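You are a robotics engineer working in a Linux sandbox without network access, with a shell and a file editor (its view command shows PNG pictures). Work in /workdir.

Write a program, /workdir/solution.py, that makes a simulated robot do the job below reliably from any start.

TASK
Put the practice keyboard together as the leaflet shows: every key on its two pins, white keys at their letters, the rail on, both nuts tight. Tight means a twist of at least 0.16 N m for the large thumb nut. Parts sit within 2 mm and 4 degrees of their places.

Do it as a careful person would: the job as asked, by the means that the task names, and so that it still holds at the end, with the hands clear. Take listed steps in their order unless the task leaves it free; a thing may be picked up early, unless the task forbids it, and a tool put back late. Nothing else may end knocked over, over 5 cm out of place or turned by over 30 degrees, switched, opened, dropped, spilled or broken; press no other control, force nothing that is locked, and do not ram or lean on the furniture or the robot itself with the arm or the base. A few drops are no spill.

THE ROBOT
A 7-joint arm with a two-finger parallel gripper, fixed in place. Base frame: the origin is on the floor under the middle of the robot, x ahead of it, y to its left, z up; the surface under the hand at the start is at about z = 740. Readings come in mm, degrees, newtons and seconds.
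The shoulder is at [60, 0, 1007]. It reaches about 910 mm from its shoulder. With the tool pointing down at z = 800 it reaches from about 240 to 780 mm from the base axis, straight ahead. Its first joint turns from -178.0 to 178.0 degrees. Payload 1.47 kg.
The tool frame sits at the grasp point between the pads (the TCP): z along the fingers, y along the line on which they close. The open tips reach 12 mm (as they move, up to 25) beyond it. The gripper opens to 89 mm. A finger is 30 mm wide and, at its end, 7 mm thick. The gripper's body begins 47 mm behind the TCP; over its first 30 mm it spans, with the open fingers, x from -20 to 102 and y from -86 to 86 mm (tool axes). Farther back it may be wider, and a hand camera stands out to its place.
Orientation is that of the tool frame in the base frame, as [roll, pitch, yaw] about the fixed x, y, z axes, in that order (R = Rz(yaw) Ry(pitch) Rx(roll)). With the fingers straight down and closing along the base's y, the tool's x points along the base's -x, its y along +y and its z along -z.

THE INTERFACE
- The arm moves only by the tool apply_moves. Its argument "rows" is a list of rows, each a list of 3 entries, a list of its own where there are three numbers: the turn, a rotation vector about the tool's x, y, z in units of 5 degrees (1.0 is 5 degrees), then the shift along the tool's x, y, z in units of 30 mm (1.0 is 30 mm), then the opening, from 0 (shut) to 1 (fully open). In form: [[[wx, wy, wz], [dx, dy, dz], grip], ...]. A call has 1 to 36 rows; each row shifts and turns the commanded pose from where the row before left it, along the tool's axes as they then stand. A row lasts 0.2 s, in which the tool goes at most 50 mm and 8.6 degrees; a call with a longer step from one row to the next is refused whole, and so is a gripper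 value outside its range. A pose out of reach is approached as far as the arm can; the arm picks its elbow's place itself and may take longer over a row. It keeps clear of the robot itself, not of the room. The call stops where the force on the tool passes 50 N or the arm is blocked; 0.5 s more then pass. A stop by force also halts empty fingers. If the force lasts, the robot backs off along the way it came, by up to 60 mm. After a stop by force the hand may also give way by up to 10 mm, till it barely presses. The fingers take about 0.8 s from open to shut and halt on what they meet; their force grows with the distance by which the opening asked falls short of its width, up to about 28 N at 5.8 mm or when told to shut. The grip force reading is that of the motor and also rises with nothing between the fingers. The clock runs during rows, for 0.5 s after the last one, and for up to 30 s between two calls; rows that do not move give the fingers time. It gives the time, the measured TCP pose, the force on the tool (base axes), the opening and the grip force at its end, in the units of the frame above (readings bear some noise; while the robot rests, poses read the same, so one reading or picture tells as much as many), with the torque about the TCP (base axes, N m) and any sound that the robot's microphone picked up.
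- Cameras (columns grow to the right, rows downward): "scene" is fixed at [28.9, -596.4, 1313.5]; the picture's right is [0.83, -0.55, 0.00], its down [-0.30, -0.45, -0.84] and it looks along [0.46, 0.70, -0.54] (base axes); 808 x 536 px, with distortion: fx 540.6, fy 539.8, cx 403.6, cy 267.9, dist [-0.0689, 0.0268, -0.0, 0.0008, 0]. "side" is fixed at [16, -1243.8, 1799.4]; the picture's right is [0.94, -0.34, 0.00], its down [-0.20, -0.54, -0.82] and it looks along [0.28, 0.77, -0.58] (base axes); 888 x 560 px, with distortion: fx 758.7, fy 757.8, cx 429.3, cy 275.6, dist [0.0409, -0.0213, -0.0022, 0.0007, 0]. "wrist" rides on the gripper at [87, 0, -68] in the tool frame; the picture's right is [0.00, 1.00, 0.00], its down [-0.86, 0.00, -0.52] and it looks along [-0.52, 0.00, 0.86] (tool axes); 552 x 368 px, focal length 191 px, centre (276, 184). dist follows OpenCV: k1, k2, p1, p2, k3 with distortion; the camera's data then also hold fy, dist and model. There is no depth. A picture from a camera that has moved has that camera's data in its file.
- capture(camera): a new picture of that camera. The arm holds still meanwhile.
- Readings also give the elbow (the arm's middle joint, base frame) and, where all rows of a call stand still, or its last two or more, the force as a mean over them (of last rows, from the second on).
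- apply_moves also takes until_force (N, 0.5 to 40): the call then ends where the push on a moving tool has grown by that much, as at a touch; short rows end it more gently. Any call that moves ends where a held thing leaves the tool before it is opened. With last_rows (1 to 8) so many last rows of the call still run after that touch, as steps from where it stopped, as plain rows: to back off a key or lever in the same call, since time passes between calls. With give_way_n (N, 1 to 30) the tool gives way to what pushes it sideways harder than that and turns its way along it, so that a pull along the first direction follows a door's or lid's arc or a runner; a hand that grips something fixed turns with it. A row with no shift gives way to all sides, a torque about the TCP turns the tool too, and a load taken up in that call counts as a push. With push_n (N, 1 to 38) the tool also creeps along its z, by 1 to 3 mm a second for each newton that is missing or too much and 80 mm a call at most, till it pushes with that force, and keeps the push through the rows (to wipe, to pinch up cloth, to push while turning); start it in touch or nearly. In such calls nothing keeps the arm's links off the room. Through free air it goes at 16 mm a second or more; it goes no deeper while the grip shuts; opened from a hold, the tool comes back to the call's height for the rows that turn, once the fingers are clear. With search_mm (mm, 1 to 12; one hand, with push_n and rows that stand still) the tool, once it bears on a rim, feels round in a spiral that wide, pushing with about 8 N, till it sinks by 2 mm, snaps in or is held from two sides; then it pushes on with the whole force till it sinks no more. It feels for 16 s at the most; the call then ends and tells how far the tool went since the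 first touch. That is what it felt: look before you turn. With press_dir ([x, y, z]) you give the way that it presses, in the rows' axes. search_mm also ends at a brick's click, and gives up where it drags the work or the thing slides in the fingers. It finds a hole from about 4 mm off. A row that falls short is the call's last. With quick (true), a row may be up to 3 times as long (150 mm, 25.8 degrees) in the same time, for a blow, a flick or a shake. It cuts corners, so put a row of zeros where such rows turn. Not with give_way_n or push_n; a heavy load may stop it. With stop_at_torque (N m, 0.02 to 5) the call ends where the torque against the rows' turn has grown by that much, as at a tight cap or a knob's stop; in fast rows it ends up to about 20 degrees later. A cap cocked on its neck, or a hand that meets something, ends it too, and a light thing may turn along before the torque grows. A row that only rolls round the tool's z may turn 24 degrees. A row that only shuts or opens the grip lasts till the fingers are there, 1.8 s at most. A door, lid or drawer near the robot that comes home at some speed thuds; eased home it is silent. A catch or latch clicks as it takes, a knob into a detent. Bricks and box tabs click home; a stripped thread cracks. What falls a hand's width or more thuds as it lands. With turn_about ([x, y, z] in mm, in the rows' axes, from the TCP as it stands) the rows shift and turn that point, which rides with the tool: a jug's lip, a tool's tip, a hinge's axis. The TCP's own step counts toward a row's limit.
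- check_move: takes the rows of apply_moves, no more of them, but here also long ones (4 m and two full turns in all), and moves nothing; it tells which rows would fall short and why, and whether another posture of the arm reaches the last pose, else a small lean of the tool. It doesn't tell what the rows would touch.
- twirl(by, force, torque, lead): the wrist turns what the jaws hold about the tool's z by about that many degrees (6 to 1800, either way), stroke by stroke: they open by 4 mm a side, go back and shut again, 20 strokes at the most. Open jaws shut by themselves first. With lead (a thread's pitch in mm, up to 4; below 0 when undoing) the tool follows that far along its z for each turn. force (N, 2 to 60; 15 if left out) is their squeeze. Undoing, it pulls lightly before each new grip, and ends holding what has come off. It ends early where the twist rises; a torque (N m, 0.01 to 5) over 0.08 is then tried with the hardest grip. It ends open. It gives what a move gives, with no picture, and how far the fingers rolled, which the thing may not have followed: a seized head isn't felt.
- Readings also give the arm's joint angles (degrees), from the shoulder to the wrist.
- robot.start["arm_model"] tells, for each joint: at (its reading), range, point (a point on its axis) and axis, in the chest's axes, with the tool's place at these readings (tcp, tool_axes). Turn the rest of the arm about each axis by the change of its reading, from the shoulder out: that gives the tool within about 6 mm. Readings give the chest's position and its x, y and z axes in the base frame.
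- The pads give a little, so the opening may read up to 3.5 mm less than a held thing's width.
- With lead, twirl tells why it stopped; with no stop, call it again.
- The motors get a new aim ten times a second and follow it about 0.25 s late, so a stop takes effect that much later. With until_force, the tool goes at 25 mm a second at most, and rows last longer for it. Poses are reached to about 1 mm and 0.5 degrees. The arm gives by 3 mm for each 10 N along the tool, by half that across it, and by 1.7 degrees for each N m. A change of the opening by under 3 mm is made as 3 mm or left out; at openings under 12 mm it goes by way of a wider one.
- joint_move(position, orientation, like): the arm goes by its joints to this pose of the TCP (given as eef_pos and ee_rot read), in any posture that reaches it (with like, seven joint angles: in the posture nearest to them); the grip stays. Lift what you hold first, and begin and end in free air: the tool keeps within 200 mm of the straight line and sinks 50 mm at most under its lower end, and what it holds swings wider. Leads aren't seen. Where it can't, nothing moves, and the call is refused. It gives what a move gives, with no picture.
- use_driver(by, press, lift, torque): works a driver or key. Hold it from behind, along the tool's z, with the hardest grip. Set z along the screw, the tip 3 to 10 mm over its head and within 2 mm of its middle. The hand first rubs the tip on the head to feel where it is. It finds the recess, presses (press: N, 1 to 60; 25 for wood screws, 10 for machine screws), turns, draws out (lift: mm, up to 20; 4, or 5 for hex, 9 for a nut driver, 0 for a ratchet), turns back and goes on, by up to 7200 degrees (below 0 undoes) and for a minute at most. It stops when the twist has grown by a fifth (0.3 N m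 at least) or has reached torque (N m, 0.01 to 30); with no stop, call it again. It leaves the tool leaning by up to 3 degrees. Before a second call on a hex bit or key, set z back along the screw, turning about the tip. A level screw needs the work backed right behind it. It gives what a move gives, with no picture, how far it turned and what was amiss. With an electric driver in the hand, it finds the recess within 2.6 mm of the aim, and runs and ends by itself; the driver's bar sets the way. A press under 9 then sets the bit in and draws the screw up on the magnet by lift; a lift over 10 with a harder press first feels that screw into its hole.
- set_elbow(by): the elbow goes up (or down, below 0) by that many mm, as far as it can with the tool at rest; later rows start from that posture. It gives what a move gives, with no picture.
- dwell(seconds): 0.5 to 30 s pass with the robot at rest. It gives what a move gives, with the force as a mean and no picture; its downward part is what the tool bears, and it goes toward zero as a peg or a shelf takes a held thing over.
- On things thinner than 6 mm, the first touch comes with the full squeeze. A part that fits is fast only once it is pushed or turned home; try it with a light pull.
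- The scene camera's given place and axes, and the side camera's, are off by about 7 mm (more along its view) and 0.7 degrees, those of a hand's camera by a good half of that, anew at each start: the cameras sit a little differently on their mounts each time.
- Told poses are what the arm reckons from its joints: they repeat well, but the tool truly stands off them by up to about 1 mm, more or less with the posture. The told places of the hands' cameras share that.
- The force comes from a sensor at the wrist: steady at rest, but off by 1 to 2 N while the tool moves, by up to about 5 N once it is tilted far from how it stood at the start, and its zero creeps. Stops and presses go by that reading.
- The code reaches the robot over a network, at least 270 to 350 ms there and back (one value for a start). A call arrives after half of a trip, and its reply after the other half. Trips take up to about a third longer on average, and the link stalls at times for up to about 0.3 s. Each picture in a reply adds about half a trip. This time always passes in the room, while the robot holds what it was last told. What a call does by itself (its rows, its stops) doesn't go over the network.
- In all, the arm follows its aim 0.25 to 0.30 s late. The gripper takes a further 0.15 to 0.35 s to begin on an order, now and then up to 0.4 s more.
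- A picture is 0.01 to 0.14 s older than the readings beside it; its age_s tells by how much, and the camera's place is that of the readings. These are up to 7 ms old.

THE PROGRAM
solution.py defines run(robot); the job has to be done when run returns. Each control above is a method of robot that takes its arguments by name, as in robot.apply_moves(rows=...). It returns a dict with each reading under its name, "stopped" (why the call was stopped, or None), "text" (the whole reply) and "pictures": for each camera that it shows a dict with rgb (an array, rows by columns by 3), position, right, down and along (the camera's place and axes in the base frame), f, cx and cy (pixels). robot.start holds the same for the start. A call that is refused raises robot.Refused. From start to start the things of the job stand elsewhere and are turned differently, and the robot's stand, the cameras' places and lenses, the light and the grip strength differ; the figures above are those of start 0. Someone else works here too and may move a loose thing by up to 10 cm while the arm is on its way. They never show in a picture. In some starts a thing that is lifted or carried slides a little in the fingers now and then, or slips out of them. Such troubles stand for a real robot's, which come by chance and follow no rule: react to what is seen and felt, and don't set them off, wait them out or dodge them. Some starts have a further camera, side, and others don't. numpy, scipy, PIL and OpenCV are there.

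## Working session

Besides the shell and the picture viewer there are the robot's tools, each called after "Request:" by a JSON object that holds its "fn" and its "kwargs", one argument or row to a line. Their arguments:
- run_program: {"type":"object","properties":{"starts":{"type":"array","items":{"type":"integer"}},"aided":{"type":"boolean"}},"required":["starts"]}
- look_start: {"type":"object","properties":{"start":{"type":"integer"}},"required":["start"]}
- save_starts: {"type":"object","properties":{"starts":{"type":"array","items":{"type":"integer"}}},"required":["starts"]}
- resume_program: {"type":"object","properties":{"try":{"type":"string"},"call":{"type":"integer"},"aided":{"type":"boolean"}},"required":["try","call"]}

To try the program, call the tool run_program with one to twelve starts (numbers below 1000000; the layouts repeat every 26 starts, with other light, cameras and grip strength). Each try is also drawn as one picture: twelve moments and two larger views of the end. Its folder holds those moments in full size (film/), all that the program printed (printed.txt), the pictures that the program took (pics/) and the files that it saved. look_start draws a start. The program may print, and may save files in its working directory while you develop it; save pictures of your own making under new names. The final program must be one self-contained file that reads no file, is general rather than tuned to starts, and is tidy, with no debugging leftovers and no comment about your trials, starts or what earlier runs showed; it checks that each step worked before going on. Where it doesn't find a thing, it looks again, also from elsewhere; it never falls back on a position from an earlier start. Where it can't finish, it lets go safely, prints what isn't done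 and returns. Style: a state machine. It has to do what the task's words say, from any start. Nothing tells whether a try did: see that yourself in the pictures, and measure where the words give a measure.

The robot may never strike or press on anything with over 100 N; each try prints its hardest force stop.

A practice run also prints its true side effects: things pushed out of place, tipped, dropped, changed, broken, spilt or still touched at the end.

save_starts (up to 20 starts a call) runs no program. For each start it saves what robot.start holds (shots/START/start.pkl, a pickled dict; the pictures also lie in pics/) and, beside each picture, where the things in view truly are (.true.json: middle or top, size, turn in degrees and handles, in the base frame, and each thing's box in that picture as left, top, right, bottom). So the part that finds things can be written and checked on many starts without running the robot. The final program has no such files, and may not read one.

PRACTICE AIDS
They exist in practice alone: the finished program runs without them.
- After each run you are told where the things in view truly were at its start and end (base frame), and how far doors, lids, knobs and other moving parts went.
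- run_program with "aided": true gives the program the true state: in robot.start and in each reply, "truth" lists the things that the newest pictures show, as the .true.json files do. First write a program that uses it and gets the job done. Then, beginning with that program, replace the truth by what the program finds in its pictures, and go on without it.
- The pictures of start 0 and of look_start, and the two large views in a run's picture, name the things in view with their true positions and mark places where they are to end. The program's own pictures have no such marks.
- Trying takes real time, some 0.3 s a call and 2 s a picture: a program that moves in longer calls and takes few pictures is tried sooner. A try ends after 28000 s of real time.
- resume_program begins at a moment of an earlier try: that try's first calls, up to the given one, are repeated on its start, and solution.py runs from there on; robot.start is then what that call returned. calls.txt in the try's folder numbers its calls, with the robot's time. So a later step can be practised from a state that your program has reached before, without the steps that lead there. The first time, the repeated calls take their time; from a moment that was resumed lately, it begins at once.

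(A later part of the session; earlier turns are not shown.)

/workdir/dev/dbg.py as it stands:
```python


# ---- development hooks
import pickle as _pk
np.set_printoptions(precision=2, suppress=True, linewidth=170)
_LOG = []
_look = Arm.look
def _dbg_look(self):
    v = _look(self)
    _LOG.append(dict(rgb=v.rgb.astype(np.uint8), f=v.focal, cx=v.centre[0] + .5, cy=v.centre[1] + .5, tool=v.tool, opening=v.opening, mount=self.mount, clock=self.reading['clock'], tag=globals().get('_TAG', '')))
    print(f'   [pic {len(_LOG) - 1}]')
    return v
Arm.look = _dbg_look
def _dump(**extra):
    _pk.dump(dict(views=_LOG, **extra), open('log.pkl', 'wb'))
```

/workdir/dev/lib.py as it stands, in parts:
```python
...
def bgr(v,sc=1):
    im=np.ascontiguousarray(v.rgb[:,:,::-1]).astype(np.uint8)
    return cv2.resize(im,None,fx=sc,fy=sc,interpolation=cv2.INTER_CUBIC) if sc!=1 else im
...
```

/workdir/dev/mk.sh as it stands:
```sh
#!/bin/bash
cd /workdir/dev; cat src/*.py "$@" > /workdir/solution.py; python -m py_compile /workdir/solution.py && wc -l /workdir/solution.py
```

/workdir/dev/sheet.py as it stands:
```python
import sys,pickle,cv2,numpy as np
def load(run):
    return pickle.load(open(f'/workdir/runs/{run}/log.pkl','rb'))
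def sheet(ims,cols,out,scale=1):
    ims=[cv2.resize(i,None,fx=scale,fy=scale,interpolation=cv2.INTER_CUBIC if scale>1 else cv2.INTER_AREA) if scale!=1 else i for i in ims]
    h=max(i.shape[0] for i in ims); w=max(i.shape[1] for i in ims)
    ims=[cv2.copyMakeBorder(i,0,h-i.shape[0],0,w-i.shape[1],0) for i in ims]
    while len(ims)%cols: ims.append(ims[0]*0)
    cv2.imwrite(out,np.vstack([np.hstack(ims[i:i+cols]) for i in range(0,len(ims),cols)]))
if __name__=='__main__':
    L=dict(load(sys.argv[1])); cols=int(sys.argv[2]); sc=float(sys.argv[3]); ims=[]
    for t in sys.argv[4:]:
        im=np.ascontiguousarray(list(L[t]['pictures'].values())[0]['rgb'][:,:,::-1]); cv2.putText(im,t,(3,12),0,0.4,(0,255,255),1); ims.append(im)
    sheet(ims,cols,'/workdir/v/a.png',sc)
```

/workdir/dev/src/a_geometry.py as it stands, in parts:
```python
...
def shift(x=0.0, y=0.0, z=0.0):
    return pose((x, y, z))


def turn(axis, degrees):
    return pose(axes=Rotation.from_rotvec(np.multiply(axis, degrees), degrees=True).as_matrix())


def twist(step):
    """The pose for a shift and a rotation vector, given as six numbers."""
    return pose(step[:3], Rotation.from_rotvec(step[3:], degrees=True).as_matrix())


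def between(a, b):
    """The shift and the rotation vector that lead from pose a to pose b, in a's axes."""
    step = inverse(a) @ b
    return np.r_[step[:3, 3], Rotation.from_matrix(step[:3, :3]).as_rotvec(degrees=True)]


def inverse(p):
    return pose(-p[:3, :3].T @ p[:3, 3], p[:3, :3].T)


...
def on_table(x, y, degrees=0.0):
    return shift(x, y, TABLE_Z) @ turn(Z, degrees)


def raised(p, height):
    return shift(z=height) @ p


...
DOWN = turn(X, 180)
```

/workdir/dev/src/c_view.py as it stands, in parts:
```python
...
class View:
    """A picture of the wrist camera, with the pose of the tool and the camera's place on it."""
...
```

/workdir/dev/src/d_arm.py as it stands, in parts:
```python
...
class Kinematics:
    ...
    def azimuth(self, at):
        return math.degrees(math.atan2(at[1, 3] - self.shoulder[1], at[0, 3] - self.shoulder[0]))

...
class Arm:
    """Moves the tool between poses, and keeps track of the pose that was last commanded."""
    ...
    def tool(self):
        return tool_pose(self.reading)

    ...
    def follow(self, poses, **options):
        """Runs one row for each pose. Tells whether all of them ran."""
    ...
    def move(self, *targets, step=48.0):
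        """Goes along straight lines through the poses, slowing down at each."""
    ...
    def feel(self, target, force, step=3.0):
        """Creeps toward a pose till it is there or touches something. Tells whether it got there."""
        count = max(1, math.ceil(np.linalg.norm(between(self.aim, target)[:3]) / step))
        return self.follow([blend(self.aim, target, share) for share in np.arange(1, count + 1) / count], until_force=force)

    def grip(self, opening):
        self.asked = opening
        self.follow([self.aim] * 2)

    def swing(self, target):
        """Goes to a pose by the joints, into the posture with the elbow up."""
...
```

Request:
{"fn": "run_program", "kwargs": {
  "starts": [10,16],
  "aided": true
}}

```text
start 10: the program ran to its end; ended at 341 s after 172 calls; force stops 0; side effects: none; picture: runs/006_start10/film.png
truly, at the start (base frame, mm): key frame middle [504.0, 110.0, 779.0], turned -90.0 degrees; white c key middle [491.0, -129.0, 753.0], turned -90.0 degrees; black key middle [501.0, 315.0, 755.0], turned -90.0 degrees; white d key middle [479.0, 541.0, 753.0], turned -92.0 degrees; black key middle [431.0, -330.0, 755.0], turned -85.0 degrees; white e key middle [477.0, 433.0, 753.0], turned -92.0 degrees; white f key middle [465.0, -258.0, 753.0], turned -92.0 degrees; black key middle [478.0, -30.0, 755.0], turned -88.0 degrees; white g key middle [467.0, 272.0, 753.0], turned -86.0 degrees; black key middle [439.0, -190.0, 755.0], turned -76.0 degrees; white a key middle [476.0, -79.0, 753.0], turned -88.0 degrees; black key middle [447.0, 486.0, 755.0], turned -91.0 degrees; white b key middle [476.0, 364.0, 753.0], turned -92.0 degrees; key stop rail middle [678.0, 386.0, 747.0],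 turned -92.0 degrees; large thumb nut middle [698.0, 0.0, 746.0], turned -121.0 degrees; large thumb nut middle [802.0, -38.0, 746.0], turned -95.0 degrees
truly, at the end (base frame, mm): key frame middle [504.0, 110.0, 779.0], turned -90.0 degrees; white c key middle [507.0, 181.0, 781.0], turned -90.0 degrees; black key middle [532.0, 144.0, 783.0], turned -90.0 degrees; white d key middle [499.0, 142.0, 805.0], turned 96.0 degrees; black key middle [532.0, 48.0, 783.0], turned -90.0 degrees; white e key middle [543.0, 90.0, 806.0], turned 125.0 degrees; white f key middle [451.0, -349.0, 753.0], turned -93.0 degrees; black key middle [532.0, 171.0, 783.0], turned -90.0 degrees; white g key middle [535.0, 45.0, 819.0], turned -97.0 degrees; black key middle [532.0, 102.0, 783.0], turned -97.0 degrees; white a key middle [513.0, 29.0, 806.0], turned 95.0 degrees; black key middle [533.0, 75.0, 783.0], turned -90.0 degrees; white b key middle [518.0, 43.0, 848.0], turned -89.0 degrees; key stop rail middle [678.0, 386.0, 747.0], turned -92.0 degrees; large thumb nut middle [698.0, 0.0, 746.0], turned -121.0 degrees; large thumb nut middle [802.0, -38.0, 746.0], turned -95.0 degrees
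 [-0.1  0.2  0.3]
 carried True None 0.0 [-0.3  0.2  0.3] [11.1, 8.6, 3.0, 126.7, -0.1, 45.0, 14.0]
 DROPPED
   [pic 44]
--- white 42.5 3
   [pic 45]
G seen [0.93 0.44 0.02] 3.25
   [pic 46]
G seen [-0.02 -0.28 -0.03] 3.25
 down True [-2.08  0.08  0.6   0.3  -0.4   0.17] [-0.3  0.2  0.4]
 grip 12.0 28.1 [-1.1 -0.5  3.1]
 carried True None 12.0 [-0.2  0.   3.4] [8.7, 7.5, 2.2, 127.7, 0.2, 45.0, 10.4]
   [pic 47]
 hand [ 0.19  0.24  1.29  0.09  0.25 -0.03] 0.99 138
 frame [-0.27 -0.09 -0.22 -0.02 -0.01  0.01] 0.77 89
 over [ 0.75 -0.16 -7.95  0.25  0.14 -0.16] [-3.5 -0.5 15.1]
 insert False [-0.88  0.33 71.96  0.25 -2.84  0.16] [-0.9  0.   1.3] [-0.05, 0.01, 0.01] stopped in row 2: the force on the tool changed by as much as was asked; the commanded pose now lies on the row's line, as far along as the tool got
 released 17.6 [-0.2  0.1  0.1]
   [pic 48]
 rest [ 2.75  0.36  7.17  0.09 -0.47 -3.07] 0.39
--- white 42.5 1
   [pic 49]
A seen [ 0.72  0.92 -0.04] 3.26
   [pic 50]
A seen [-0.15 -0.05  0.01] 3.22
 down True [-2.4   0.19 -0.2   0.   -0.2   0.16] [-0.3  0.4  0.4]
 grip 12.0 27.6 [-0.2  0.5  0.5]
 carried False None 12.4 [-3.7 -3.3 18.7] [7.2, 5.8, 0.3, 127.9, 0.1, 46.2, 7.7]
   [pic 51]
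 hand [ 0.11  0.24  1.48  0.73  0.85 -0.23] 0.99 141
 frame [-0.48 -0.03  0.03 -0.    0.01  0.05] 0.83 78
 over [ 5.54  5.67 -9.57  0.35  1.24  0.89] [ -4.7 -10.4  33.4]
 insert False [ 6.73 -5.72 73.98  0.26 -2.16 -1.07] [-1.5 -1.5  3.5] [-0.02, 0.16, 0.03] stopped in row 2: the force on the tool changed by as much as was asked; the commanded pose now lies on the row's line, as far along as the tool got
 released 16.8 [ 0.2 -0.2  0.6]
   [pic 52]
 rest [ 1.81  0.79  3.91 -0.34  3.56  0.85] 0.2
--- white 42.5 2
   [pic 53]
B seen [0.43 0.45 0.12] 3.22
   [pic 54]
B seen [-0.4  -0.07 -0.01] 3.2
 down True [ 2.39  0.41  1.7  -0.2  -0.    0.16] [-0.2  0.2  0.5]
 grip 12.0 27.8 [-0.3 -0.1  0.9]
 carried False None 12.4 [-2.4  5.2 26.3] [4.1, 5.9, 0.7, 127.3, -0.8, 45.3, 5.3]
   [pic 55]
 hand [-0.6  -0.44 -1.37  0.42  2.16  0.1 ] 0.56 80
 frame [ 0.06 -0.09 -0.05 -0.   -0.01  0.07] 0.86 66
 over [ 6.7  -0.64 -7.56  0.17  0.92 -0.11] [ 3.7  6.4 35.9]
 insert False [ 6.27 -0.42 73.13 -0.04 -2.82  0.12] [-1.7  0.3  2.9] [-0.05, 0.05, 0.0] stopped in row 3: the force on the tool changed by as much as was asked; the commanded pose now lies on the row's line, as far along as the tool got
 released 17.6 [-0.2  0.4  3.1]
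   [pic 56]
 rest [-2.69 -0.76 -0.08  0.52 -4.22 -1.02] 0.28

start 16: the program ran to its end; ended at 270 s after 128 calls; force stops 2, the hardest at 57 N; side effects: none; picture: runs/006_start16/film.png
truly, at the start (base frame, mm): key frame middle [415.0, 9.0, 779.0], turned -90.0 degrees; white c key middle [399.0, -228.0, 753.0], turned -89.0 degrees; black key middle [444.0, 212.0, 755.0], turned -86.0 degrees; white d key middle [495.0, 557.0, 753.0], turned -86.0 degrees; black key middle [409.0, -429.0, 755.0], turned -99.0 degrees; white e key middle [405.0, 345.0, 753.0], turned -84.0 degrees; white f key middle [448.0, -332.0, 753.0], turned -90.0 degrees; black key middle [456.0, -129.0, 755.0], turned -89.0 degrees; white g key middle [473.0, 146.0, 753.0], turned -90.0 degrees; black key middle [414.0, -275.0, 755.0], turned -96.0 degrees; white a key middle [414.0, -179.0, 753.0], turned -89.0 degrees; black key middle [486.0, 483.0, 755.0], turned -94.0 degrees; white b key middle [402.0, 265.0, 753.0], turned -89.0 degrees; key stop rail middle [605.0, 330.0, 747.0], turned 102.0 degrees; large thumb nut middle [625.0, -168.0, 746.0], turned -28.0 degrees; large thumb nut middle [634.0, -255.0, 746.0], turned -106.0 degrees
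truly, at the end (base frame, mm): key frame middle [415.0, 9.0, 779.0], turned -90.0 degrees; white c key middle [454.0, 13.0, 796.0], turned -175.0 degrees; black key middle [461.0, 68.0, 797.0], turned 0.0 degrees; white d key middle [495.0, 557.0, 753.0], turned -86.0 degrees; black key middle [443.0, 1.0, 783.0], turned -90.0 degrees; white e key middle [450.0, -16.0, 807.0], turned -68.0 degrees; white f key middle [416.0, 28.0, 807.0], turned -86.0 degrees; black key middle [456.0, -129.0, 755.0], turned -89.0 degrees; white g key middle [473.0, 146.0, 753.0], turned -90.0 degrees; black key middle [414.0, -275.0, 755.0], turned -96.0 degrees; white a key middle [446.0, -69.0, 808.0], turned -85.0 degrees; black key middle [486.0, 483.0, 755.0], turned -94.0 degrees; white b key middle [430.0, -47.0, 806.0], turned -23.0 degrees; key stop rail middle [605.0, 330.0, 747.0], turned 102.0 degrees; large thumb nut middle [625.0, -168.0, 746.0], turned -28.0 degrees; large thumb nut middle [634.0, -255.0, 746.0], turned -106.0 degrees
2]
   [pic 31]
 rest [ 4.06  3.11 -8.12 -1.29  4.43 -1.81] 0.19
--- white 42.5 2
   [pic 32]
F seen [ 0.66 -0.01 -0.07] 3.29
   [pic 33]
F seen [0.21 0.27 0.02] 3.03
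 down True [-0.21  2.51 -1.5  -0.11  1.2   0.48] [-0.3  0.  -0.4]
 grip 11.9 22.5 [-0.1  0.  -0.2]
 carried True None 11.9 [0.5 0.3 0.8] [47.4, -15.6, -46.5, 148.9, -17.7, 40.6, 16.1]
   [pic 34]
 hand [ 0.07 -2.05  1.56  0.28  0.64 -0.48] 0.99 132
 frame [-0.36 -0.01 -0.08  0.02 -0.   -0.09] 0.26 64
 over [ 5.17  3.11 -6.81  0.05  1.6   0.7 ] [-0.9 -3.7 13.3]
 insert False [ 5.14 -2.75 71.04  0.18 -3.61 -0.78] [-0.1  0.3  0.6] [0.02, 0.02, 0.01] stopped in row 1: the force on the tool changed by as much as was asked; the commanded pose now lies on the row's line, as far along as the tool got
 released 16.7 [ 0.  -0.2 -0.2]
   [pic 35]
 rest [ 0.93 -0.04 -0.8  -0.05 -0.25 -3.04] 0.23
--- white 42.5 3
   [pic 36]
lost
--- white 42.5 1
   [pic 37]
A seen [ 0.2  -0.48 -0.02] 3.19
   [pic 38]
A seen [ 0.23  0.19 -0.09] 2.97
 down True [-1.91 -0.19 -0.6  -0.1  -0.2  -0.08] [ 0.  -0.3 -0.3]
 grip 11.9 22.6 [ 0.3  0.1 -0.2]
 carried True None 12.4 [ 1.5 -2.9  4.3] [43.6, -14.5, -50.0, 146.6, -16.6, 44.2, 6.3]
   [pic 39]
 hand [-2.45  0.9  -0.58  0.74  1.92 -0.14] 0.67 91
 frame [-0.15  0.17  0.11  0.06  0.01 -0.04] 0.49 89
 over [ 0.85  2.33 -3.76 -0.55 -0.44 -0.44] [ 1.4 -6.5  7.6]
 insert False [ 2.1  -3.35 63.84 -0.87 -1.16  0.3 ] [ 1.2 -1.2  0.4] [-0.01, 0.03, 0.04] stopped in row 4: the force on the tool changed by as much as was asked; the commanded pose now lies on the row's line, as far along as the tool got
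 released 16.7 [-0.1 -0.1 -0.1]
   [pic 40]
 rest [ 1.32 -2.04  9.24  0.63 -4.57 -2.51] 0.25
--- white 42.5 2
   [pic 41]
B seen [-0.64  0.37 -0.01] 3.03
   [pic 42]
B seen [ 0.43 -0.68  0.02] 2.96
 down True [-1.54  0.89 -1.3   0.1  -0.1  -0.15] [-0.1 -0.2 -0.2]
 grip 12.4 22.7 [ 0.1  0.  -0.3]
 carried False None 12.4 [-2.1  4.1 18.9] [40.3, -14.5, -50.9, 145.0, -15.3, 45.2, 1.2]
   [pic 43]
 hand [-0.64 -0.95  5.77  0.07  0.99 -0.24] 0.96 117
 frame [-0.3  -0.12  0.02  0.01  0.05 -0.06] 0.41 71
 over [  9.3   -1.11 -16.94   0.31   0.12   0.31] [-0.5  0.6 -1.1]
 insert False [ 7.94  1.74 75.    0.42 -2.32 -0.39] [-0.4  1.2 -0.6] [0.03, 0.07, -0.04] stopped in row 5: the force on the tool changed by as much as was asked; the commanded pose now lies on the row's line, as far along as the tool got
 released 16.5 [-0.1 -0.1  0. ]
   [pic 44]
 rest [ 3.25  0.72 10.73 -0.07 -0.38  0.22] 0.2
```

```bash
cd /workdir/runs; head -c 7500 006_start10/printed.txt; echo ......; head -c 4500 006_start16/printed.txt
```

```text
   [pic 0]
   [pic 1]
c3 0.9300567107750473 [497.72 113.83 738.  ]
   [pic 2]
   [pic 3]
   [pic 4]
   [pic 5]
cal 0.9011446409989594 [ 6.43 -3.13  0.   -0.05  0.    0.49] [ 2.06 -5.83 -2.91 -0.05  0.16 -0.46] [504.13 110.67 740.  ] 0.26173375760517276
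   [pic 6]
   [pic 7]
   [pic 8]
   [pic 9]
[('F', array([ -32., -365.,   -2.]), np.float64(3.3)), ('black', array([ -4., 205.,  -0.]), np.float64(3.3)), ('B', array([-20., 248.,  -2.]), np.float64(3.3)), ('C', array([  -5., -237.,    0.]), np.float64(3.3)), ('G', array([-29., 164.,   4.]), np.float64(3.3)), ('A', array([ -21., -192.,    2.]), np.float64(3.3)), ('D', array([-16., 430.,  -2.]), np.float64(3.29)), ('black', array([ -76., -442.,    5.]), np.float64(3.29)), ('rail', array([174., 276.,  88.]), np.float64(3.27)), ('E', array([-18., 318.,  -2.]), np.float64(3.27)), ('black', array([ -68., -303.,   14.]), np.float64(3.26)), ('nut', array([ 192., -111.,   -0.]), np.float64(3.12)), ('black', array([-57., 375.,  -1.]), np.float64(3.1)), ('black', array([ -28., -141.,    2.]), np.float64(3.1)), ('nut', array([ 297., -149.,   -0.]), np.float64(3.09))] [-8.2, 4.6, -30.3, 112.7, 21.4, 47.8, -50.7]
--- black 31 0
   [pic 10]
black seen [0.05 0.96 0.04] 2.9
   [pic 11]
black seen [-0.06 -0.36 -0.08] 3.07
 down True [ 0.15 -0.68 -0.2   0.1  -0.   -0.07] [-0.2  0.1  0.3]
 grip 12.4 28.1 [-0.1  0.2  0.4]
 carried True None 12.4 [ 0.   0.  -0.3] [19.3, 14.9, 0.7, 118.2, 0.0, 46.8, 19.7]
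   [pic 12]
 hand [ 0.63  0.67  1.5  -0.42 -0.27  0.1 ] 0.86 71
 frame [ 0.32  0.22  0.36  0.01  0.   -0.08] 0.85 323
 over [-0.18 -1.04  0.22  0.11 -0.13 -0.25] [ 0.1  0.  -0.3]
 insert False [ 0.22  0.45 57.8   0.02  0.13  0.25] [-0.2 -0.5 -0.5] [-0.02, 0.02, 0.01] stopped in row 5: the force on the tool changed by as much as was asked; the commanded pose now lies on the row's line, as far along as the tool got
 released 17.2 [ 0.1 -0.1  0.4]
   [pic 13]
 rest [-0.17 -0.47 -0.53  0.07 -0.54  0.12] 1.0
--- black 36 0
   [pic 14]
black seen [0.35 0.26 0.03] 3.1
   [pic 15]
black seen [ 0.1  -0.42  0.12] 2.87
 down True [-0.07 -1.03 -0.3   0.2  -0.1   0.05] [0.1 0.1 0.4]
 grip 12.4 27.6 [0.2 0.2 0.5]
 carried True None 12.4 [-0.1 -0.1 -0.2] [16.3, 13.4, 0.7, 120.2, 0.2, 46.4, 16.6]
   [pic 16]
 hand [ 0.46  1.11  1.05 -0.14 -0.38 -0.05] 0.86 73
 frame [ 0.39  0.06  0.01 -0.01  0.05 -0.01] 0.86 285
 over [-0.01 -1.23 -0.1  -0.09  0.23 -0.06] [ 0.  -0.1 -0.2]
 insert False [ 0.06  0.86 58.4  -0.09 -0.23  0.06] [-0.6 -0.4  0.4] [0.0, 0.04, 0.01] stopped in row 5: the force on the tool changed by as much as was asked; the commanded pose now lies on the row's line, as far along as the tool got
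 released 17.2 [-0.1  0.   0.4]
   [pic 17]
 rest [-0.83  0.24 -0.32 -0.22 -0.56  0.28] 0.99
--- black 42.5 0
   [pic 18]
black seen [ 0.28  2.29 -0.21] 3.1
   [pic 19]
black seen [ 0.11  0.25 -0.01] 2.83
 down True [ 0.24 -0.75 -0.5  -0.   -0.2  -0.19] [-0.1  0.1  0.3]
 grip 12.4 27.7 [0.  0.  0.4]
 carried True None 12.4 [-0.1  0.  -0.2] [12.5, 11.3, -0.2, 123.0, 0.2, 45.9, 11.6]
   [pic 20]
 hand [ 0.61  0.82  1.27 -0.18 -0.22  0.19] 0.83 70
 frame [ 0.1  -0.03  0.23 -0.02  0.04 -0.04] 0.77 202
 over [-0.43 -1.2   0.16  0.09  0.06 -0.18] [ 0.   0.  -0.1]
 insert True [-0.04  0.52 42.85 -0.01  0.04  0.08] [-0.3 -1.6 -0.6] [-0.07, -0.01, 0.0] None
 released 17.2 [-0.1  0.   0.2]
   [pic 21]
 rest [-0.72  0.03 12.12 -1.05  2.02 -0.02] 1.0
--- black 42.5 2.5
   [pic 22]
black seen [ 0.58  0.51 -0.04] 3.3
   [pic 23]
black seen [ 0.12 -0.09  0.  ] 3.3
 down True [-0.9  -1.31 -0.4   0.    0.1  -0.25] [0.  0.  0.6]
 grip 12.4 28.0 [0.  0.  0.6]
 carried True None 12.4 [ 0.   0.  -0.2] [9.9, 10.0, -0.6, 124.8, 0.4, 45.0, 8.6]
   [pic 24]
 hand [ 0.16  1.41  1.13 -0.22 -0.    0.31] 0.93 78
 frame [ 0.1  -0.02  0.08 -0.11 -0.01  0.09] 0.7 148
 over [-0.74 -1.41  0.04  0.23 -0.01 -0.1 ] [ 0.   0.2 -0.2]
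 insert False [ 0.06  1.52 59.64  0.13 -2.49  0.1 ] [-0.4 -0.4  0.2] [-0.01, 0.0, 0.0] stopped in row 4: the force on the tool changed by as much as was asked; the commanded pose now lies on the row's line, as far along as the tool got
 released 17.2 [0.  0.  0.6]
   [pic 25]
 rest [-0.47  0.   -0.28 -0.08 -0.45  0.2 ] 1.0
--- black 31 0
   [pic 26]
black seen [ 0.13  1.78 -0.03] 2.9
   [pic 27]
black seen [0.18 0.32 0.01] 2.9
 down True [-0.52 -0.81 -0.5  -0.1  -0.    0.  ] [ 0.1 -0.1  0.4]
 grip 12.4 28.1 [-0.1 -0.1  0.4]
 carried True None 12.0 [-0.1  0.  -0.2] [8.1, 10.0, -2.0, 124.8, 0.5, 45.1, 5.3]
   [pic 28]
 hand [ 0.56  0.77  1.42 -0.28 -0.37  0.01] 0.96 81
 frame [ 0.28 -0.14 -0.03 -0.04 -0.07  0.07] 0.58 103
 over [-0.63 -1.12 -0.13 -0.09 -0.2  -0.17] [ 0.   0.1 -0.1]
 insert False [-0.8   0.77 42.55 -0.09  0.2   0.18] [-0.2 -1.2 -0.5] [-0.02, -0.01, 0.01] stopped in row 11: the force on the tool changed by as much as was asked; the commanded pose now lies on the row's line, as far along as the tool got
 released 17.2 [0.  0.  0.3]
   [pic 29]
 rest [ 0.04 -0.29  0.62  0.09 -0.98 -0.21] 1.0
--- white 42.5 2
   [pic 30]
C seen [-0.21  1.67 -0.18] 3.27
   [pic 31]
C seen [ 0.03  0.64 -0.  ] 3.2
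 down True [-0.72 -0.92 -0.3  -0.    0.2   0.06] [-0.1 -0.1  0.5]
 grip 12.4 27.6 [0.  0.  0.5]
 carried True None 12.0 [ 0.2  0.  -0.2] [16.5, 12.3, 6.3, 121.3, -2.0, 46.4, 23.9]
   [pic 32]
 hand [ 0.67  0.95  1.2  -0.7   0.27 -0.04] 0.99 134
 frame [ 0.18  0.02  0.47 -0.05  0.03 -0.06] 0.86 147
 over [-0.97 -1.46 -0.39  0.1  -0.24  0.08] [-0.2  0.1 -0.1]
 insert False [-0.76  1.77 59.75  0.   -1.76 -0.08] [-0.7 -0.3  1.1] [0.0, -0.01, 0.01] stopped in row 4: the force on the tool changed by as much as was asked; the commanded pose now lies on the row's line, as far along as the tool got
 released 17.2 [-0.2 -0.1  0.4]
   [pic 33]
 rest [ 1.17  1.89 -0.33 -0.86  1.96 -1.02] 0.5
--- white 42.5 0
   [pic 34]
D seen [ 0.51  0.29 -0.01] 3.28
   [pic 35]
D seen [ 0.22 -0.14 -0.05] 3.26
 down True [-1.39 -1.08  0.    0.1  -0.1  -0.  ] [0.  0.  0.4]
 grip 12.4 27.6 [-0.1  0.   0.3]
 carried False None 19.6 [-4.   3.6 12.8] [14.1, 10.1, 5.5, 122.9, -0.6, 46.9, 20.6]
   [pic 36]
 hand [ 2.13  0.28  1.54 -0.74 -2.02 -1.32] 0.23 36
 frame [-0.03 -0.16  0.28 -0.02  0.01 -0.  ] 0.81 140
 over [ 0.49  2.53  3.34 -0.42  0.31 -0.91] [-1.2  0.4  8.6]
 insert False [ 0.03 -3.8  61.02 -0.49 -0.14  0.83] [-0.6 -0.1  1.2] [-0.01, -0.14, -0.01] stopped in row 2: the force on the tool changed by as much as was asked; the commanded pose now lies on the row's line, as far along as the tool got
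 released 17.2 [-0.2  0.1  0.4]
   [pic 37]
 rest [-2.3   1.18  6.77 -0.3  -1.61 -1.31] 0.28
--- white 42.5 2
   [pic 38]
E seen [ 0.24  0.74 -0.01] 3.27
   [pic 39]
E seen [ 0.51 -0.62 -0.02] 3.24
 down True [-0.44  1.04  0.9  -0.4  -0.4   0.12] [-0.2  0.1  0.4]
 grip 12.4 27.7 [-0.4  0.1  0.4]
 carried True None 12.4 [0.3 0.  2.5] [12.0, 9.9, 4.1, 124.3, -1.6, 47.1, 17.0]
   [pic 40]
 hand [ 0.13 -0.87  1.29  0.36  0.44 -0.02] 0.97 135
 frame [ 0.08  0.   -0.11 -0.05  0.02 -0.01] 0.77 105
 over [ 1.1   0.23 -8.06 -0.34 -0.21  0.05] [-2.6 -1.6 15.1]
 insert False [-1.07 -0.8  72.07 -0.24 -1.49  0.05] [-1.   0.3  2.5] [-0.02, 0.05, 0.02] stopped in row 2: the force on the tool changed by as much as was asked; the commanded pose now lies on the row's line, as far along as the tool got
 released 17.2 [0.  0.1 0.3]
   [pic 41]
 rest [-0.1  -0.24 -0.51  0.01  3.06 -1.61] 0.29
--- white 42.5 2
   [pic 42]
F seen [-0.7   2.02 -0.19] 3.29
   [pic 43]
F seen [ 0.09  0.06 -0.03] 3.21
 down True [-1.......
   [pic 0]
   [pic 1]
c3 0.8582230623818525 [415.86   6.2  735.07]
   [pic 2]
   [pic 3]
   [pic 4]
   [pic 5]
cal 0.8106021616057643 [-0.08  2.74 -0.   -0.05 -0.15  0.09] [-2.81  2.96 -4.21  0.2   0.03 -0.12] [415.78   8.94 740.  ] -0.025764803901083867
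   [pic 6]
   [pic 7]
   [pic 8]
   [pic 9]
[('B', array([ -4., 251.,   0.]), np.float64(3.3)), ('F', array([  40., -337.,    0.]), np.float64(3.3)), ('C', array([  -8., -233.,    1.]), np.float64(3.3)), ('A', array([   7., -189.,    1.]), np.float64(3.3)), ('D', array([ 89., 550.,   4.]), np.float64(3.27)), ('black', array([ 69., 474.,  -4.]), np.float64(3.26)), ('E', array([ -0., 333.,   6.]), np.float64(3.25)), ('rail', array([190., 321., 102.]), np.float64(3.19)), ('nut', array([ 210., -177.,    0.]), np.float64(3.14)), ('nut', array([ 219., -265.,    0.]), np.float64(3.12)), ('black', array([ 28., 203.,   4.]), np.float64(3.1)), ('black', array([  40., -138.,    0.]), np.float64(2.97)), ('black', array([  -4., -285.,   -6.]), np.float64(2.9)), ('black', array([  -8., -439.,   -9.]), np.float64(2.9)), ('G', array([ 65., 139.,   0.]), np.float64(2.81))] [55.2, -23.4, -99.9, 109.9, -8.6, 50.8, -44.1]
--- black 31 0
   [pic 10]
black seen [-0.61  0.05  0.02] 3.3
   [pic 11]
lost
--- black 36 0
   [pic 12]
black seen [-0.62  0.06 -0.12] 2.9
   [pic 13]
black seen [ 6.43 -0.18 -0.09] 2.61
 down True [ 0.43 -0.65  0.2  -0.2   0.   -0.29] [-0.2  0.1 -0.3]
 grip 11.9 23.7 [ 0.1  0.1 -0.3]
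 carried True None 11.9 [-0.3  0.  -0.8] [52.5, -7.0, -46.4, 143.0, -7.8, 42.2, 11.7]
   [pic 14]
 hand [10.99  0.5   8.58 -0.09  6.32  0.28] 0.57 45
 frame [-0.54 -0.08  0.04  0.   -0.01 -0.  ] 0.75 241
 over [ 2.85  0.08 -3.46 -0.02  0.62 -0.11] [ 0.8 -1.2  5.9]
 insert False [ 1.71  0.84 67.48 -0.03 -0.62  0.11] [-0.5  0.7  0.3] [-0.03, -0.05, 0.0] stopped in row 2: the force on the tool changed by as much as was asked; the commanded pose now lies on the row's line, as far along as the tool got
 released 16.5 [-0.2  0.2  0.1]
   [pic 15]
 rest [  2.67   1.02   2.18   0.03 -10.74  -0.2 ] 0.5
--- black 42.5 0
   [pic 16]
black seen [ 0.63  0.59 -0.05] 2.9
   [pic 17]
black seen [  12.61 -153.53   -2.51] 2.83
 down True [-0.03  0.31  0.5   0.   -0.2   0.18] [-0.2 -0.1 -0.3]
 grip 12.4 22.8 [ 0.  -0.1 -0.3]
 carried True None 11.9 [-0.3  0.2 -0.8] [53.2, -9.9, -53.4, 144.4, -12.0, 42.1, 9.7]
   [pic 18]
 hand [ 0.29  0.06  1.18  0.54 -0.48 -0.38] 0.78 65
 frame [-0.38  0.09 -0.3  -0.03 -0.06 -0.1 ] 0.58 161
 over [ 0.58  0.49 -0.27  0.02  0.18 -0.03] [-0.2  0.1 -0.9]
 insert True [-0.07 -0.15 42.77  0.02 -0.18  0.03] [0.1 0.3 0. ] [-0.01, 0.01, 0.01] None
 released 12.4 [-0.1  0.  -0.3]
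   [pic 19]
 rest [ 0.88 -0.22  1.42  0.02 -1.94 -0.  ] 0.94
--- black 42.5 2.5
   [pic 20]
black seen [-18.2  153.66   2.39] 2.88
   [pic 21]
lost
--- black 31 0
   [pic 22]
black seen [ 0.51 -0.24 -0.1 ] 2.9
   [pic 23]
lost
--- white 42.5 2
   [pic 24]
C seen [ 0.92  0.21 -0.05] 3.26
   [pic 25]
C seen [-0.24 -0.02  0.  ] 3.04
 down True [ 0.77  0.03 -1.9   0.1   0.    0.19] [ 0.   0.  -0.3]
 grip 12.4 22.6 [ 0.1 -0.3 -0.3]
 carried True None 11.9 [-0.1  1.4 -0.2] [51.0, -10.0, -38.5, 145.1, -8.7, 42.6, 19.3]
   [pic 26]
 hand [ 0.31 -0.03  1.09 -0.15  0.28 -0.14] 0.97 138
 frame [-0.49  0.27  0.1   0.04 -0.01 -0.08] 0.7 183
 over [ 3.7  -0.52 -6.44  0.08  0.35 -0.35] [ 1.2 -0.7  8.1]
 insert False [ 3.29  0.93 70.8   0.17 -2.46  0.26] [ 0.4  0.6 -0.3] [0.05, -0.02, 0.02] stopped in row 3: the force on the tool changed by as much as was asked; the commanded pose now lies on the row's line, as far along as the tool got
 released 16.5 [ 0.1 -0.2 -0.2]
   [pic 27]
 rest [  7.31   3.4    7.8   -0.92 -12.84  -0.17] 0.44
--- white 42.5 0
skip D
--- white 42.5 2
   [pic 28]
E seen [-0.87 -0.09 -0.08] 3.22
   [pic 29]
E seen [ 0.36 -0.22  0.01] 2.96
 down True [-0.9   0.29  0.6   0.1  -0.3   0.45] [-0.1  0.  -0.4]
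 grip 11.9 22.4 [-0.2 -0.2 -0.3]
 carried False None 12.4 [-2.4 -2.7 14.1] [44.2, -12.5, -40.1, 146.1, -11.5, 44.8, 14.2]
   [pic 30]
 hand [-1.81 -0.37  2.79 -0.14  5.24 -0.39] 0.91 96
 frame [-0.92  0.02 -0.12 -0.01  0.   -0.02] 0.44 117
 over [ 2.57  1.7  -1.41 -0.21  0.52  0.78] [ 0.6 -5.4 14.3]
 insert False [ 2.81 -2.17 63.35 -0.03 -2.61 -0.59] [-0.8 -0.3  0.9] [-0.03, 0.02, 0.02] stopped in row 3: the force on the tool changed by as much as was asked; the commanded pose now lies on the row's line, as far along as the tool got
 released 16.5 [0.  0.  0.2]
   [pic 31]
 rest [ 4.06  3.11 -8.12 -1
```

View /workdir/runs/006_start10/film.png

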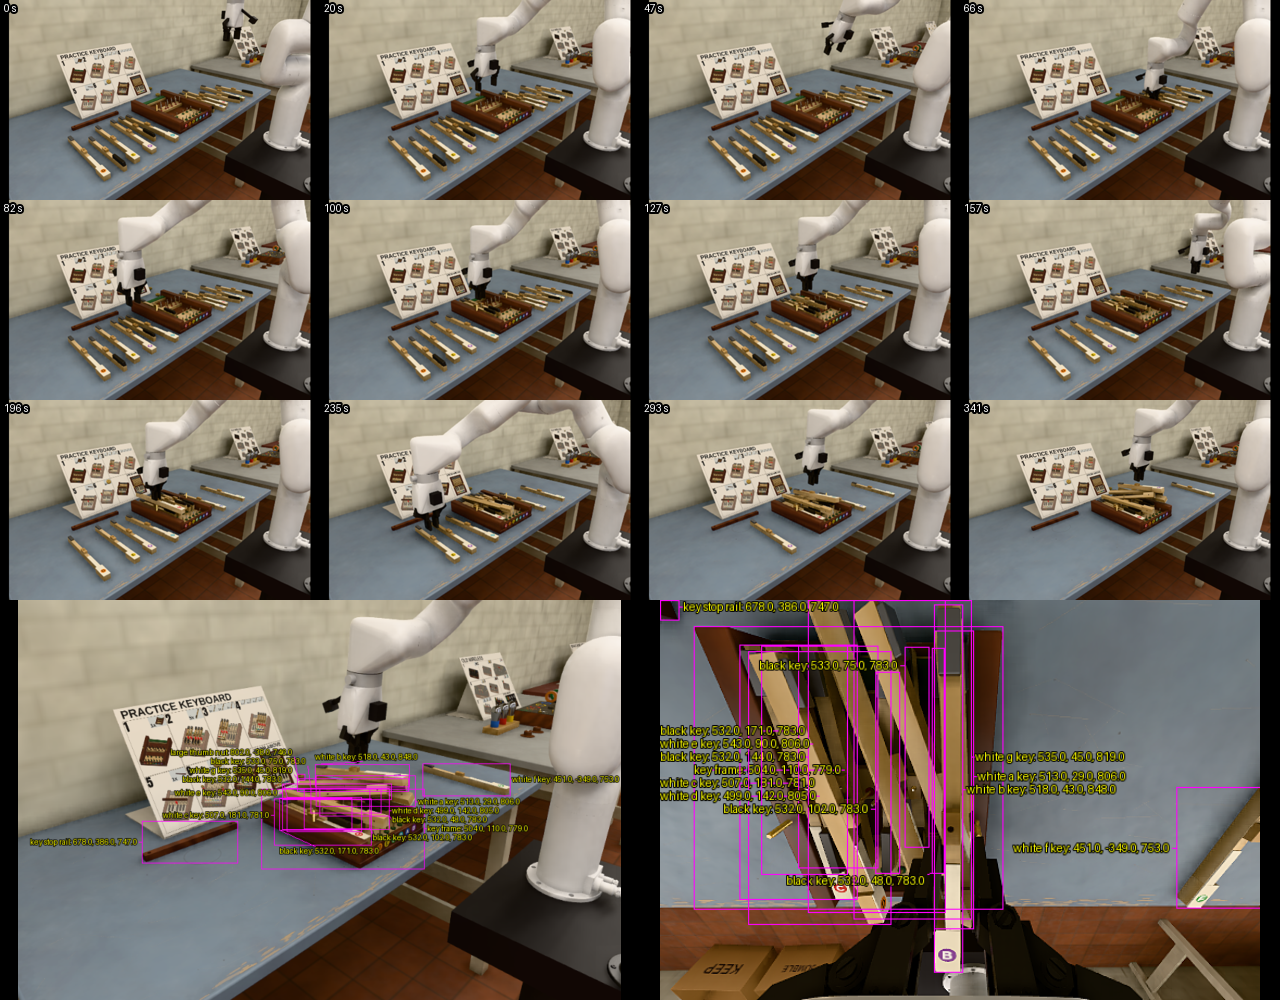

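```bash
cd /workdir/dev; cat >> lib.py <<'E'
def runlog(run):
    D=pickle.load(open(f'/workdir/runs/{run}/log.pkl','rb'))
    V=[View(d,d['tool'],d['opening'],d['mount']) for d in D['views']]
    return V,D
def show(V,idx,cols=3,sc=1,out='/workdir/v/a.png',crop=None):
    ims=[]
    for i in idx:
        im=bgr(V[i],sc)
        if crop: im=np.ascontiguousarray(im[crop[0]*sc:crop[1]*sc,crop[2]*sc:crop[3]*sc])
        cv2.putText(im,str(i),(3,14),0,.5,(0,255,255),1); ims.append(im)
    sheet(ims,cols,out)
E
python - <<'E'
from lib import *
for run in ('006_start10','006_start16'):
    V,D=runlog(run); fr=D['frame']
    for v in V[1:10]: print(between(fr,v.tool@inverse(DOWN)))
show(V,[10,11,13,14,17,21,23,19,36])
E
head -30 ../runs/006_start10/calls.txt | cut -c1-220
```

```text
[  0.9    6.54 220.31  -0.33 -19.93  -1.74]
[-26.03  23.34 130.02  -0.04   0.03  89.66]
[ 23.38   2.81 129.8   -0.12   0.12  -0.38]
[-26.51 -16.96 129.79  -0.01  -0.03 -90.38]
[-45.92   3.13 129.9    0.06  -0.04  -0.57]
[ 19.89 180.62 259.65  -0.04 -21.86   0.06]
[ 19.49 420.32 259.15  -0.07 -21.87   0.06]
[  19.95 -179.48  259.55   -0.06  -21.87    0.08]
[  20.25 -419.89  259.55   -0.05  -21.87    0.07]
[ -2.01   3.38 219.71  -0.19 -19.78  -0.7 ]
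[-19.75  17.44 129.97  -0.03   0.05  90.05]
[ 30.86  -2.63 129.82   0.26   0.17  -0.07]
[-19.43 -23.46 130.43  -0.08   0.03 -90.06]
[-39.14  -2.87 130.1   -0.15   0.05   0.01]
[ 19.41 180.35 260.     0.04 -21.97   0.1 ]
[ 19.6  420.65 259.49   0.05 -21.94   0.09]
[  20.48 -179.65  260.3     0.    -22.01    0.12]
[  20.69 -420.05  259.91   -0.03  -21.99    0.07]
1 3.8 s joint_move
2 5.1 s apply_moves
3 5.4 s capture
4 9.1 s apply_moves
5 9.4 s capture
6 14.3 s apply_moves
7 14.7 s capture
8 19.3 s apply_moves
9 19.7 s capture
10 24.3 s apply_moves
11 24.6 s capture
12 29.3 s apply_moves
13 29.6 s capture
14 34.6 s apply_moves
15 34.9 s capture
16 39.6 s apply_moves
17 39.9 s capture
18 47.4 s apply_moves
19 47.8 s capture
20 52.5 s apply_moves
21 52.8 s capture
22 58.8 s apply_moves
23 59.2 s capture
24 61.8 s apply_moves
25 62.1 s capture
26 65.9 s apply_moves
27 67.5 s apply_moves
28 72.0 s apply_moves
29 72.3 s capture
30 73.8 s apply_moves
```

View /workdir/v/a.png

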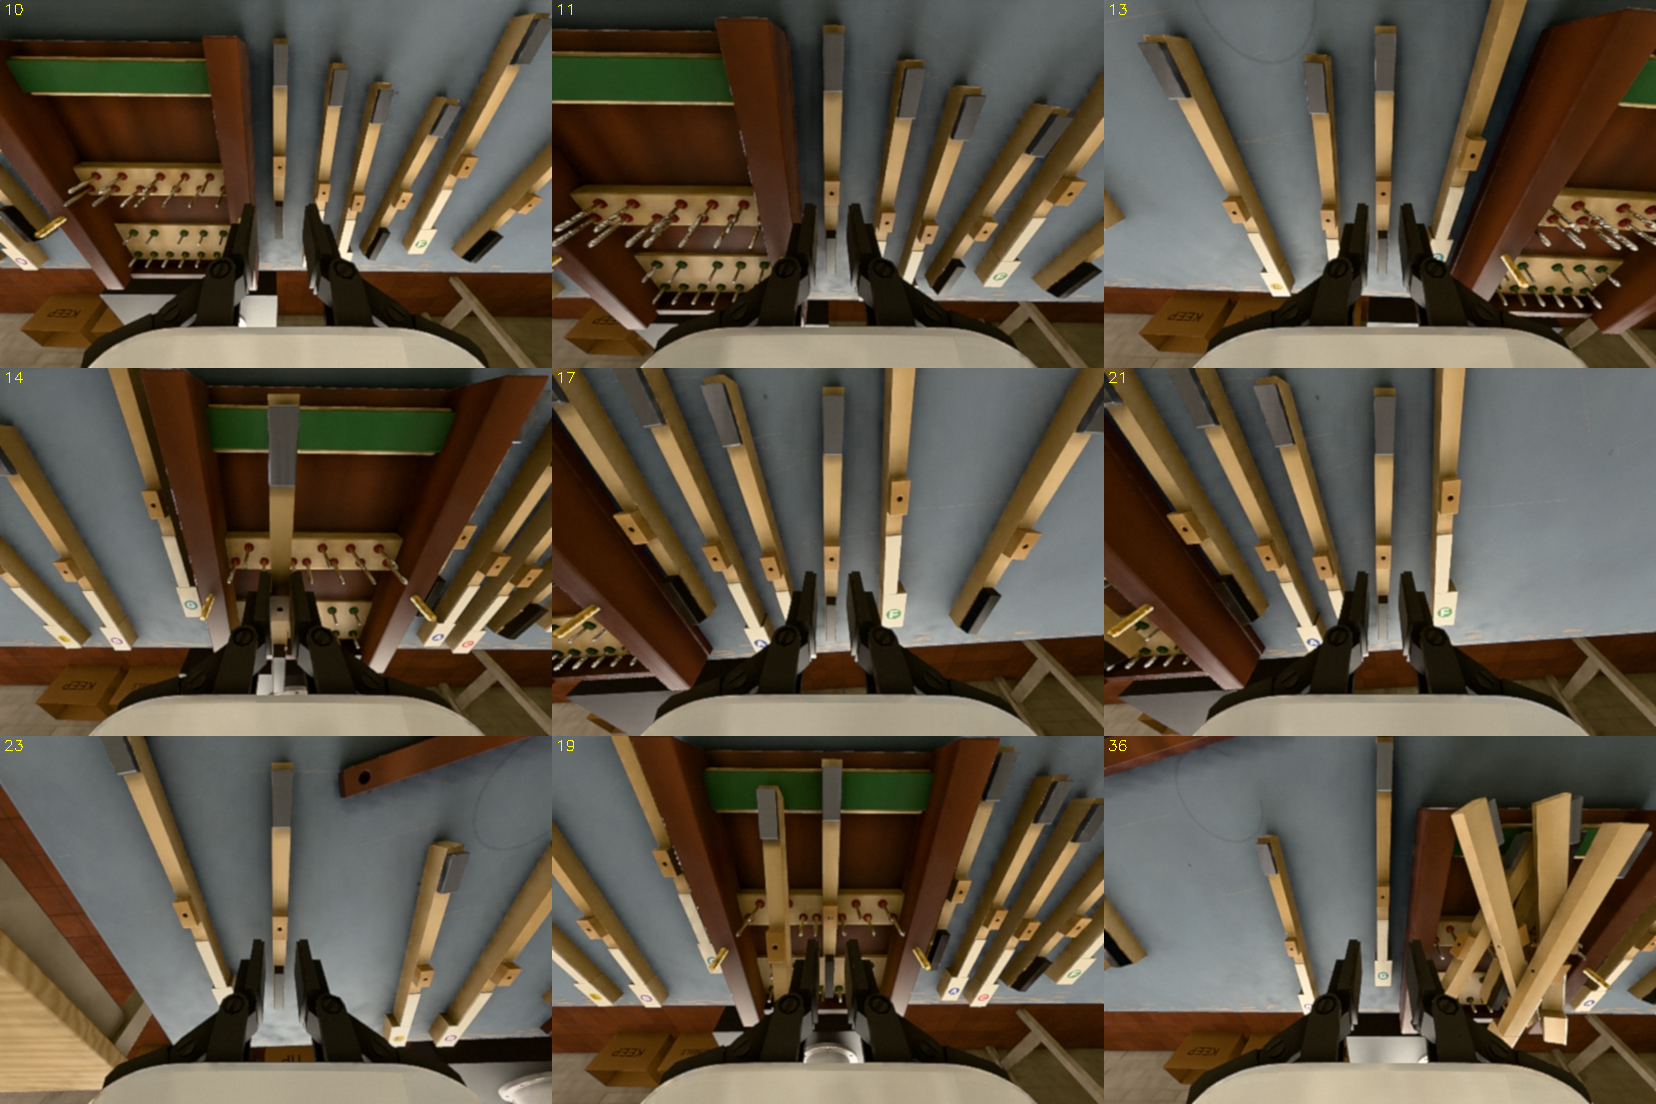

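```bash
cd /workdir/dev; cat > e2.py <<'E'


def run(robot):
    arm = Arm(robot); K = arm.kinematics; az = K.azimuth(arm.tool)
    H = on_table(*K.shoulder[:2], az) @ shift(460, 0, 160) @ DOWN
    arm.swing(raised(H, 150)); arm.swing(H)
    def e(tag, T=None): print(f'{tag:14s}', between(H if T is None else T, arm.tool), arm.reading['joint angles'])
    e('swing'); arm.follow([arm.aim]); e('still')
    for d in ((0, 300, 0), (0, -300, 0), (100, 200, 0), (-100, -200, 0)):
        A = H @ shift(*d) @ turn(Z, d[1] / 30)
        arm.move(raised(A, 50), A); e('away', A); arm.move(raised(A, 50), raised(H, 50), H, step=35); e('back smooth')
        arm.follow([raised(H, 4), raised(H, 4), H, H]); e(' wiggle')
    arm.grip(0); e('grip'); arm.grip(20); e('open')
    arm.feel(raised(H, -30), 3, 2.5); e('feel', raised(H, -30)); arm.move(H); e('back')
    rng = np.random.default_rng(1)
    for i in range(5):
        T = H @ twist(rng.normal(size=6) * (1, 1, 0, .3, .3, .3))
        for j in range(3):
            goal = arm.aim @ inverse(arm.tool) @ T if j else T
            arm.follow([raised(goal, 4), raised(goal, 4), goal, goal]); e(f' loop{i}.{j}', T)
    arm.swing(H); e('swing'); arm.follow([arm.aim]); e('still')
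    for z in range(1, 7):
        arm.feel(raised(H, -5 * z), 3, 2.5); e('descend', raised(H, -5 * z))
    for i in range(4):
        T = H @ twist(rng.normal(size=6) * (1, 1, 0, .3, .3, .3)); arm.swing(T); e('swing small', T)
E
./mk.sh dbg.py e2.py; python - <<'E'
from lib import *
V,D=runlog('006_start16')
for i in (11,21,23):
    v=V[i]; sample = v.rgb[v.clear & (v.rgb.sum(2) > 150)][::7] + 1; b = np.log(sample[:, 2] / sample[:, 0]); t = np.median(sample[np.abs(b - np.percentile(b, 95) + 0.06) < 0.1], axis=0)
    for r in (244,255,268):
        c=np.log((v.rgb[r,279]+4)/(t+3)); print(i,r,v.rgb[r,279],np.array([c[0]-c[1],c[2]-c[1],c[1]]))
E
```

```text
664 /workdir/solution.py
11 244 [101.  96.  87.] [ 0.11 -0.08  0.11]
11 255 [125. 120. 110.] [ 0.1  -0.07  0.32]
11 268 [157. 151. 139.] [ 0.1  -0.06  0.54]
21 244 [120. 115. 105.] [ 0.09 -0.09 -0.03]
21 255 [143. 138. 127.] [ 0.08 -0.08  0.14]
21 268 [177. 170. 157.] [ 0.09 -0.08  0.35]
23 244 [106. 102.  92.] [ 0.08 -0.1  -0.03]
23 255 [127. 121. 111.] [ 0.09 -0.08  0.14]
23 268 [159. 153. 142.] [ 0.08 -0.07  0.36]
```

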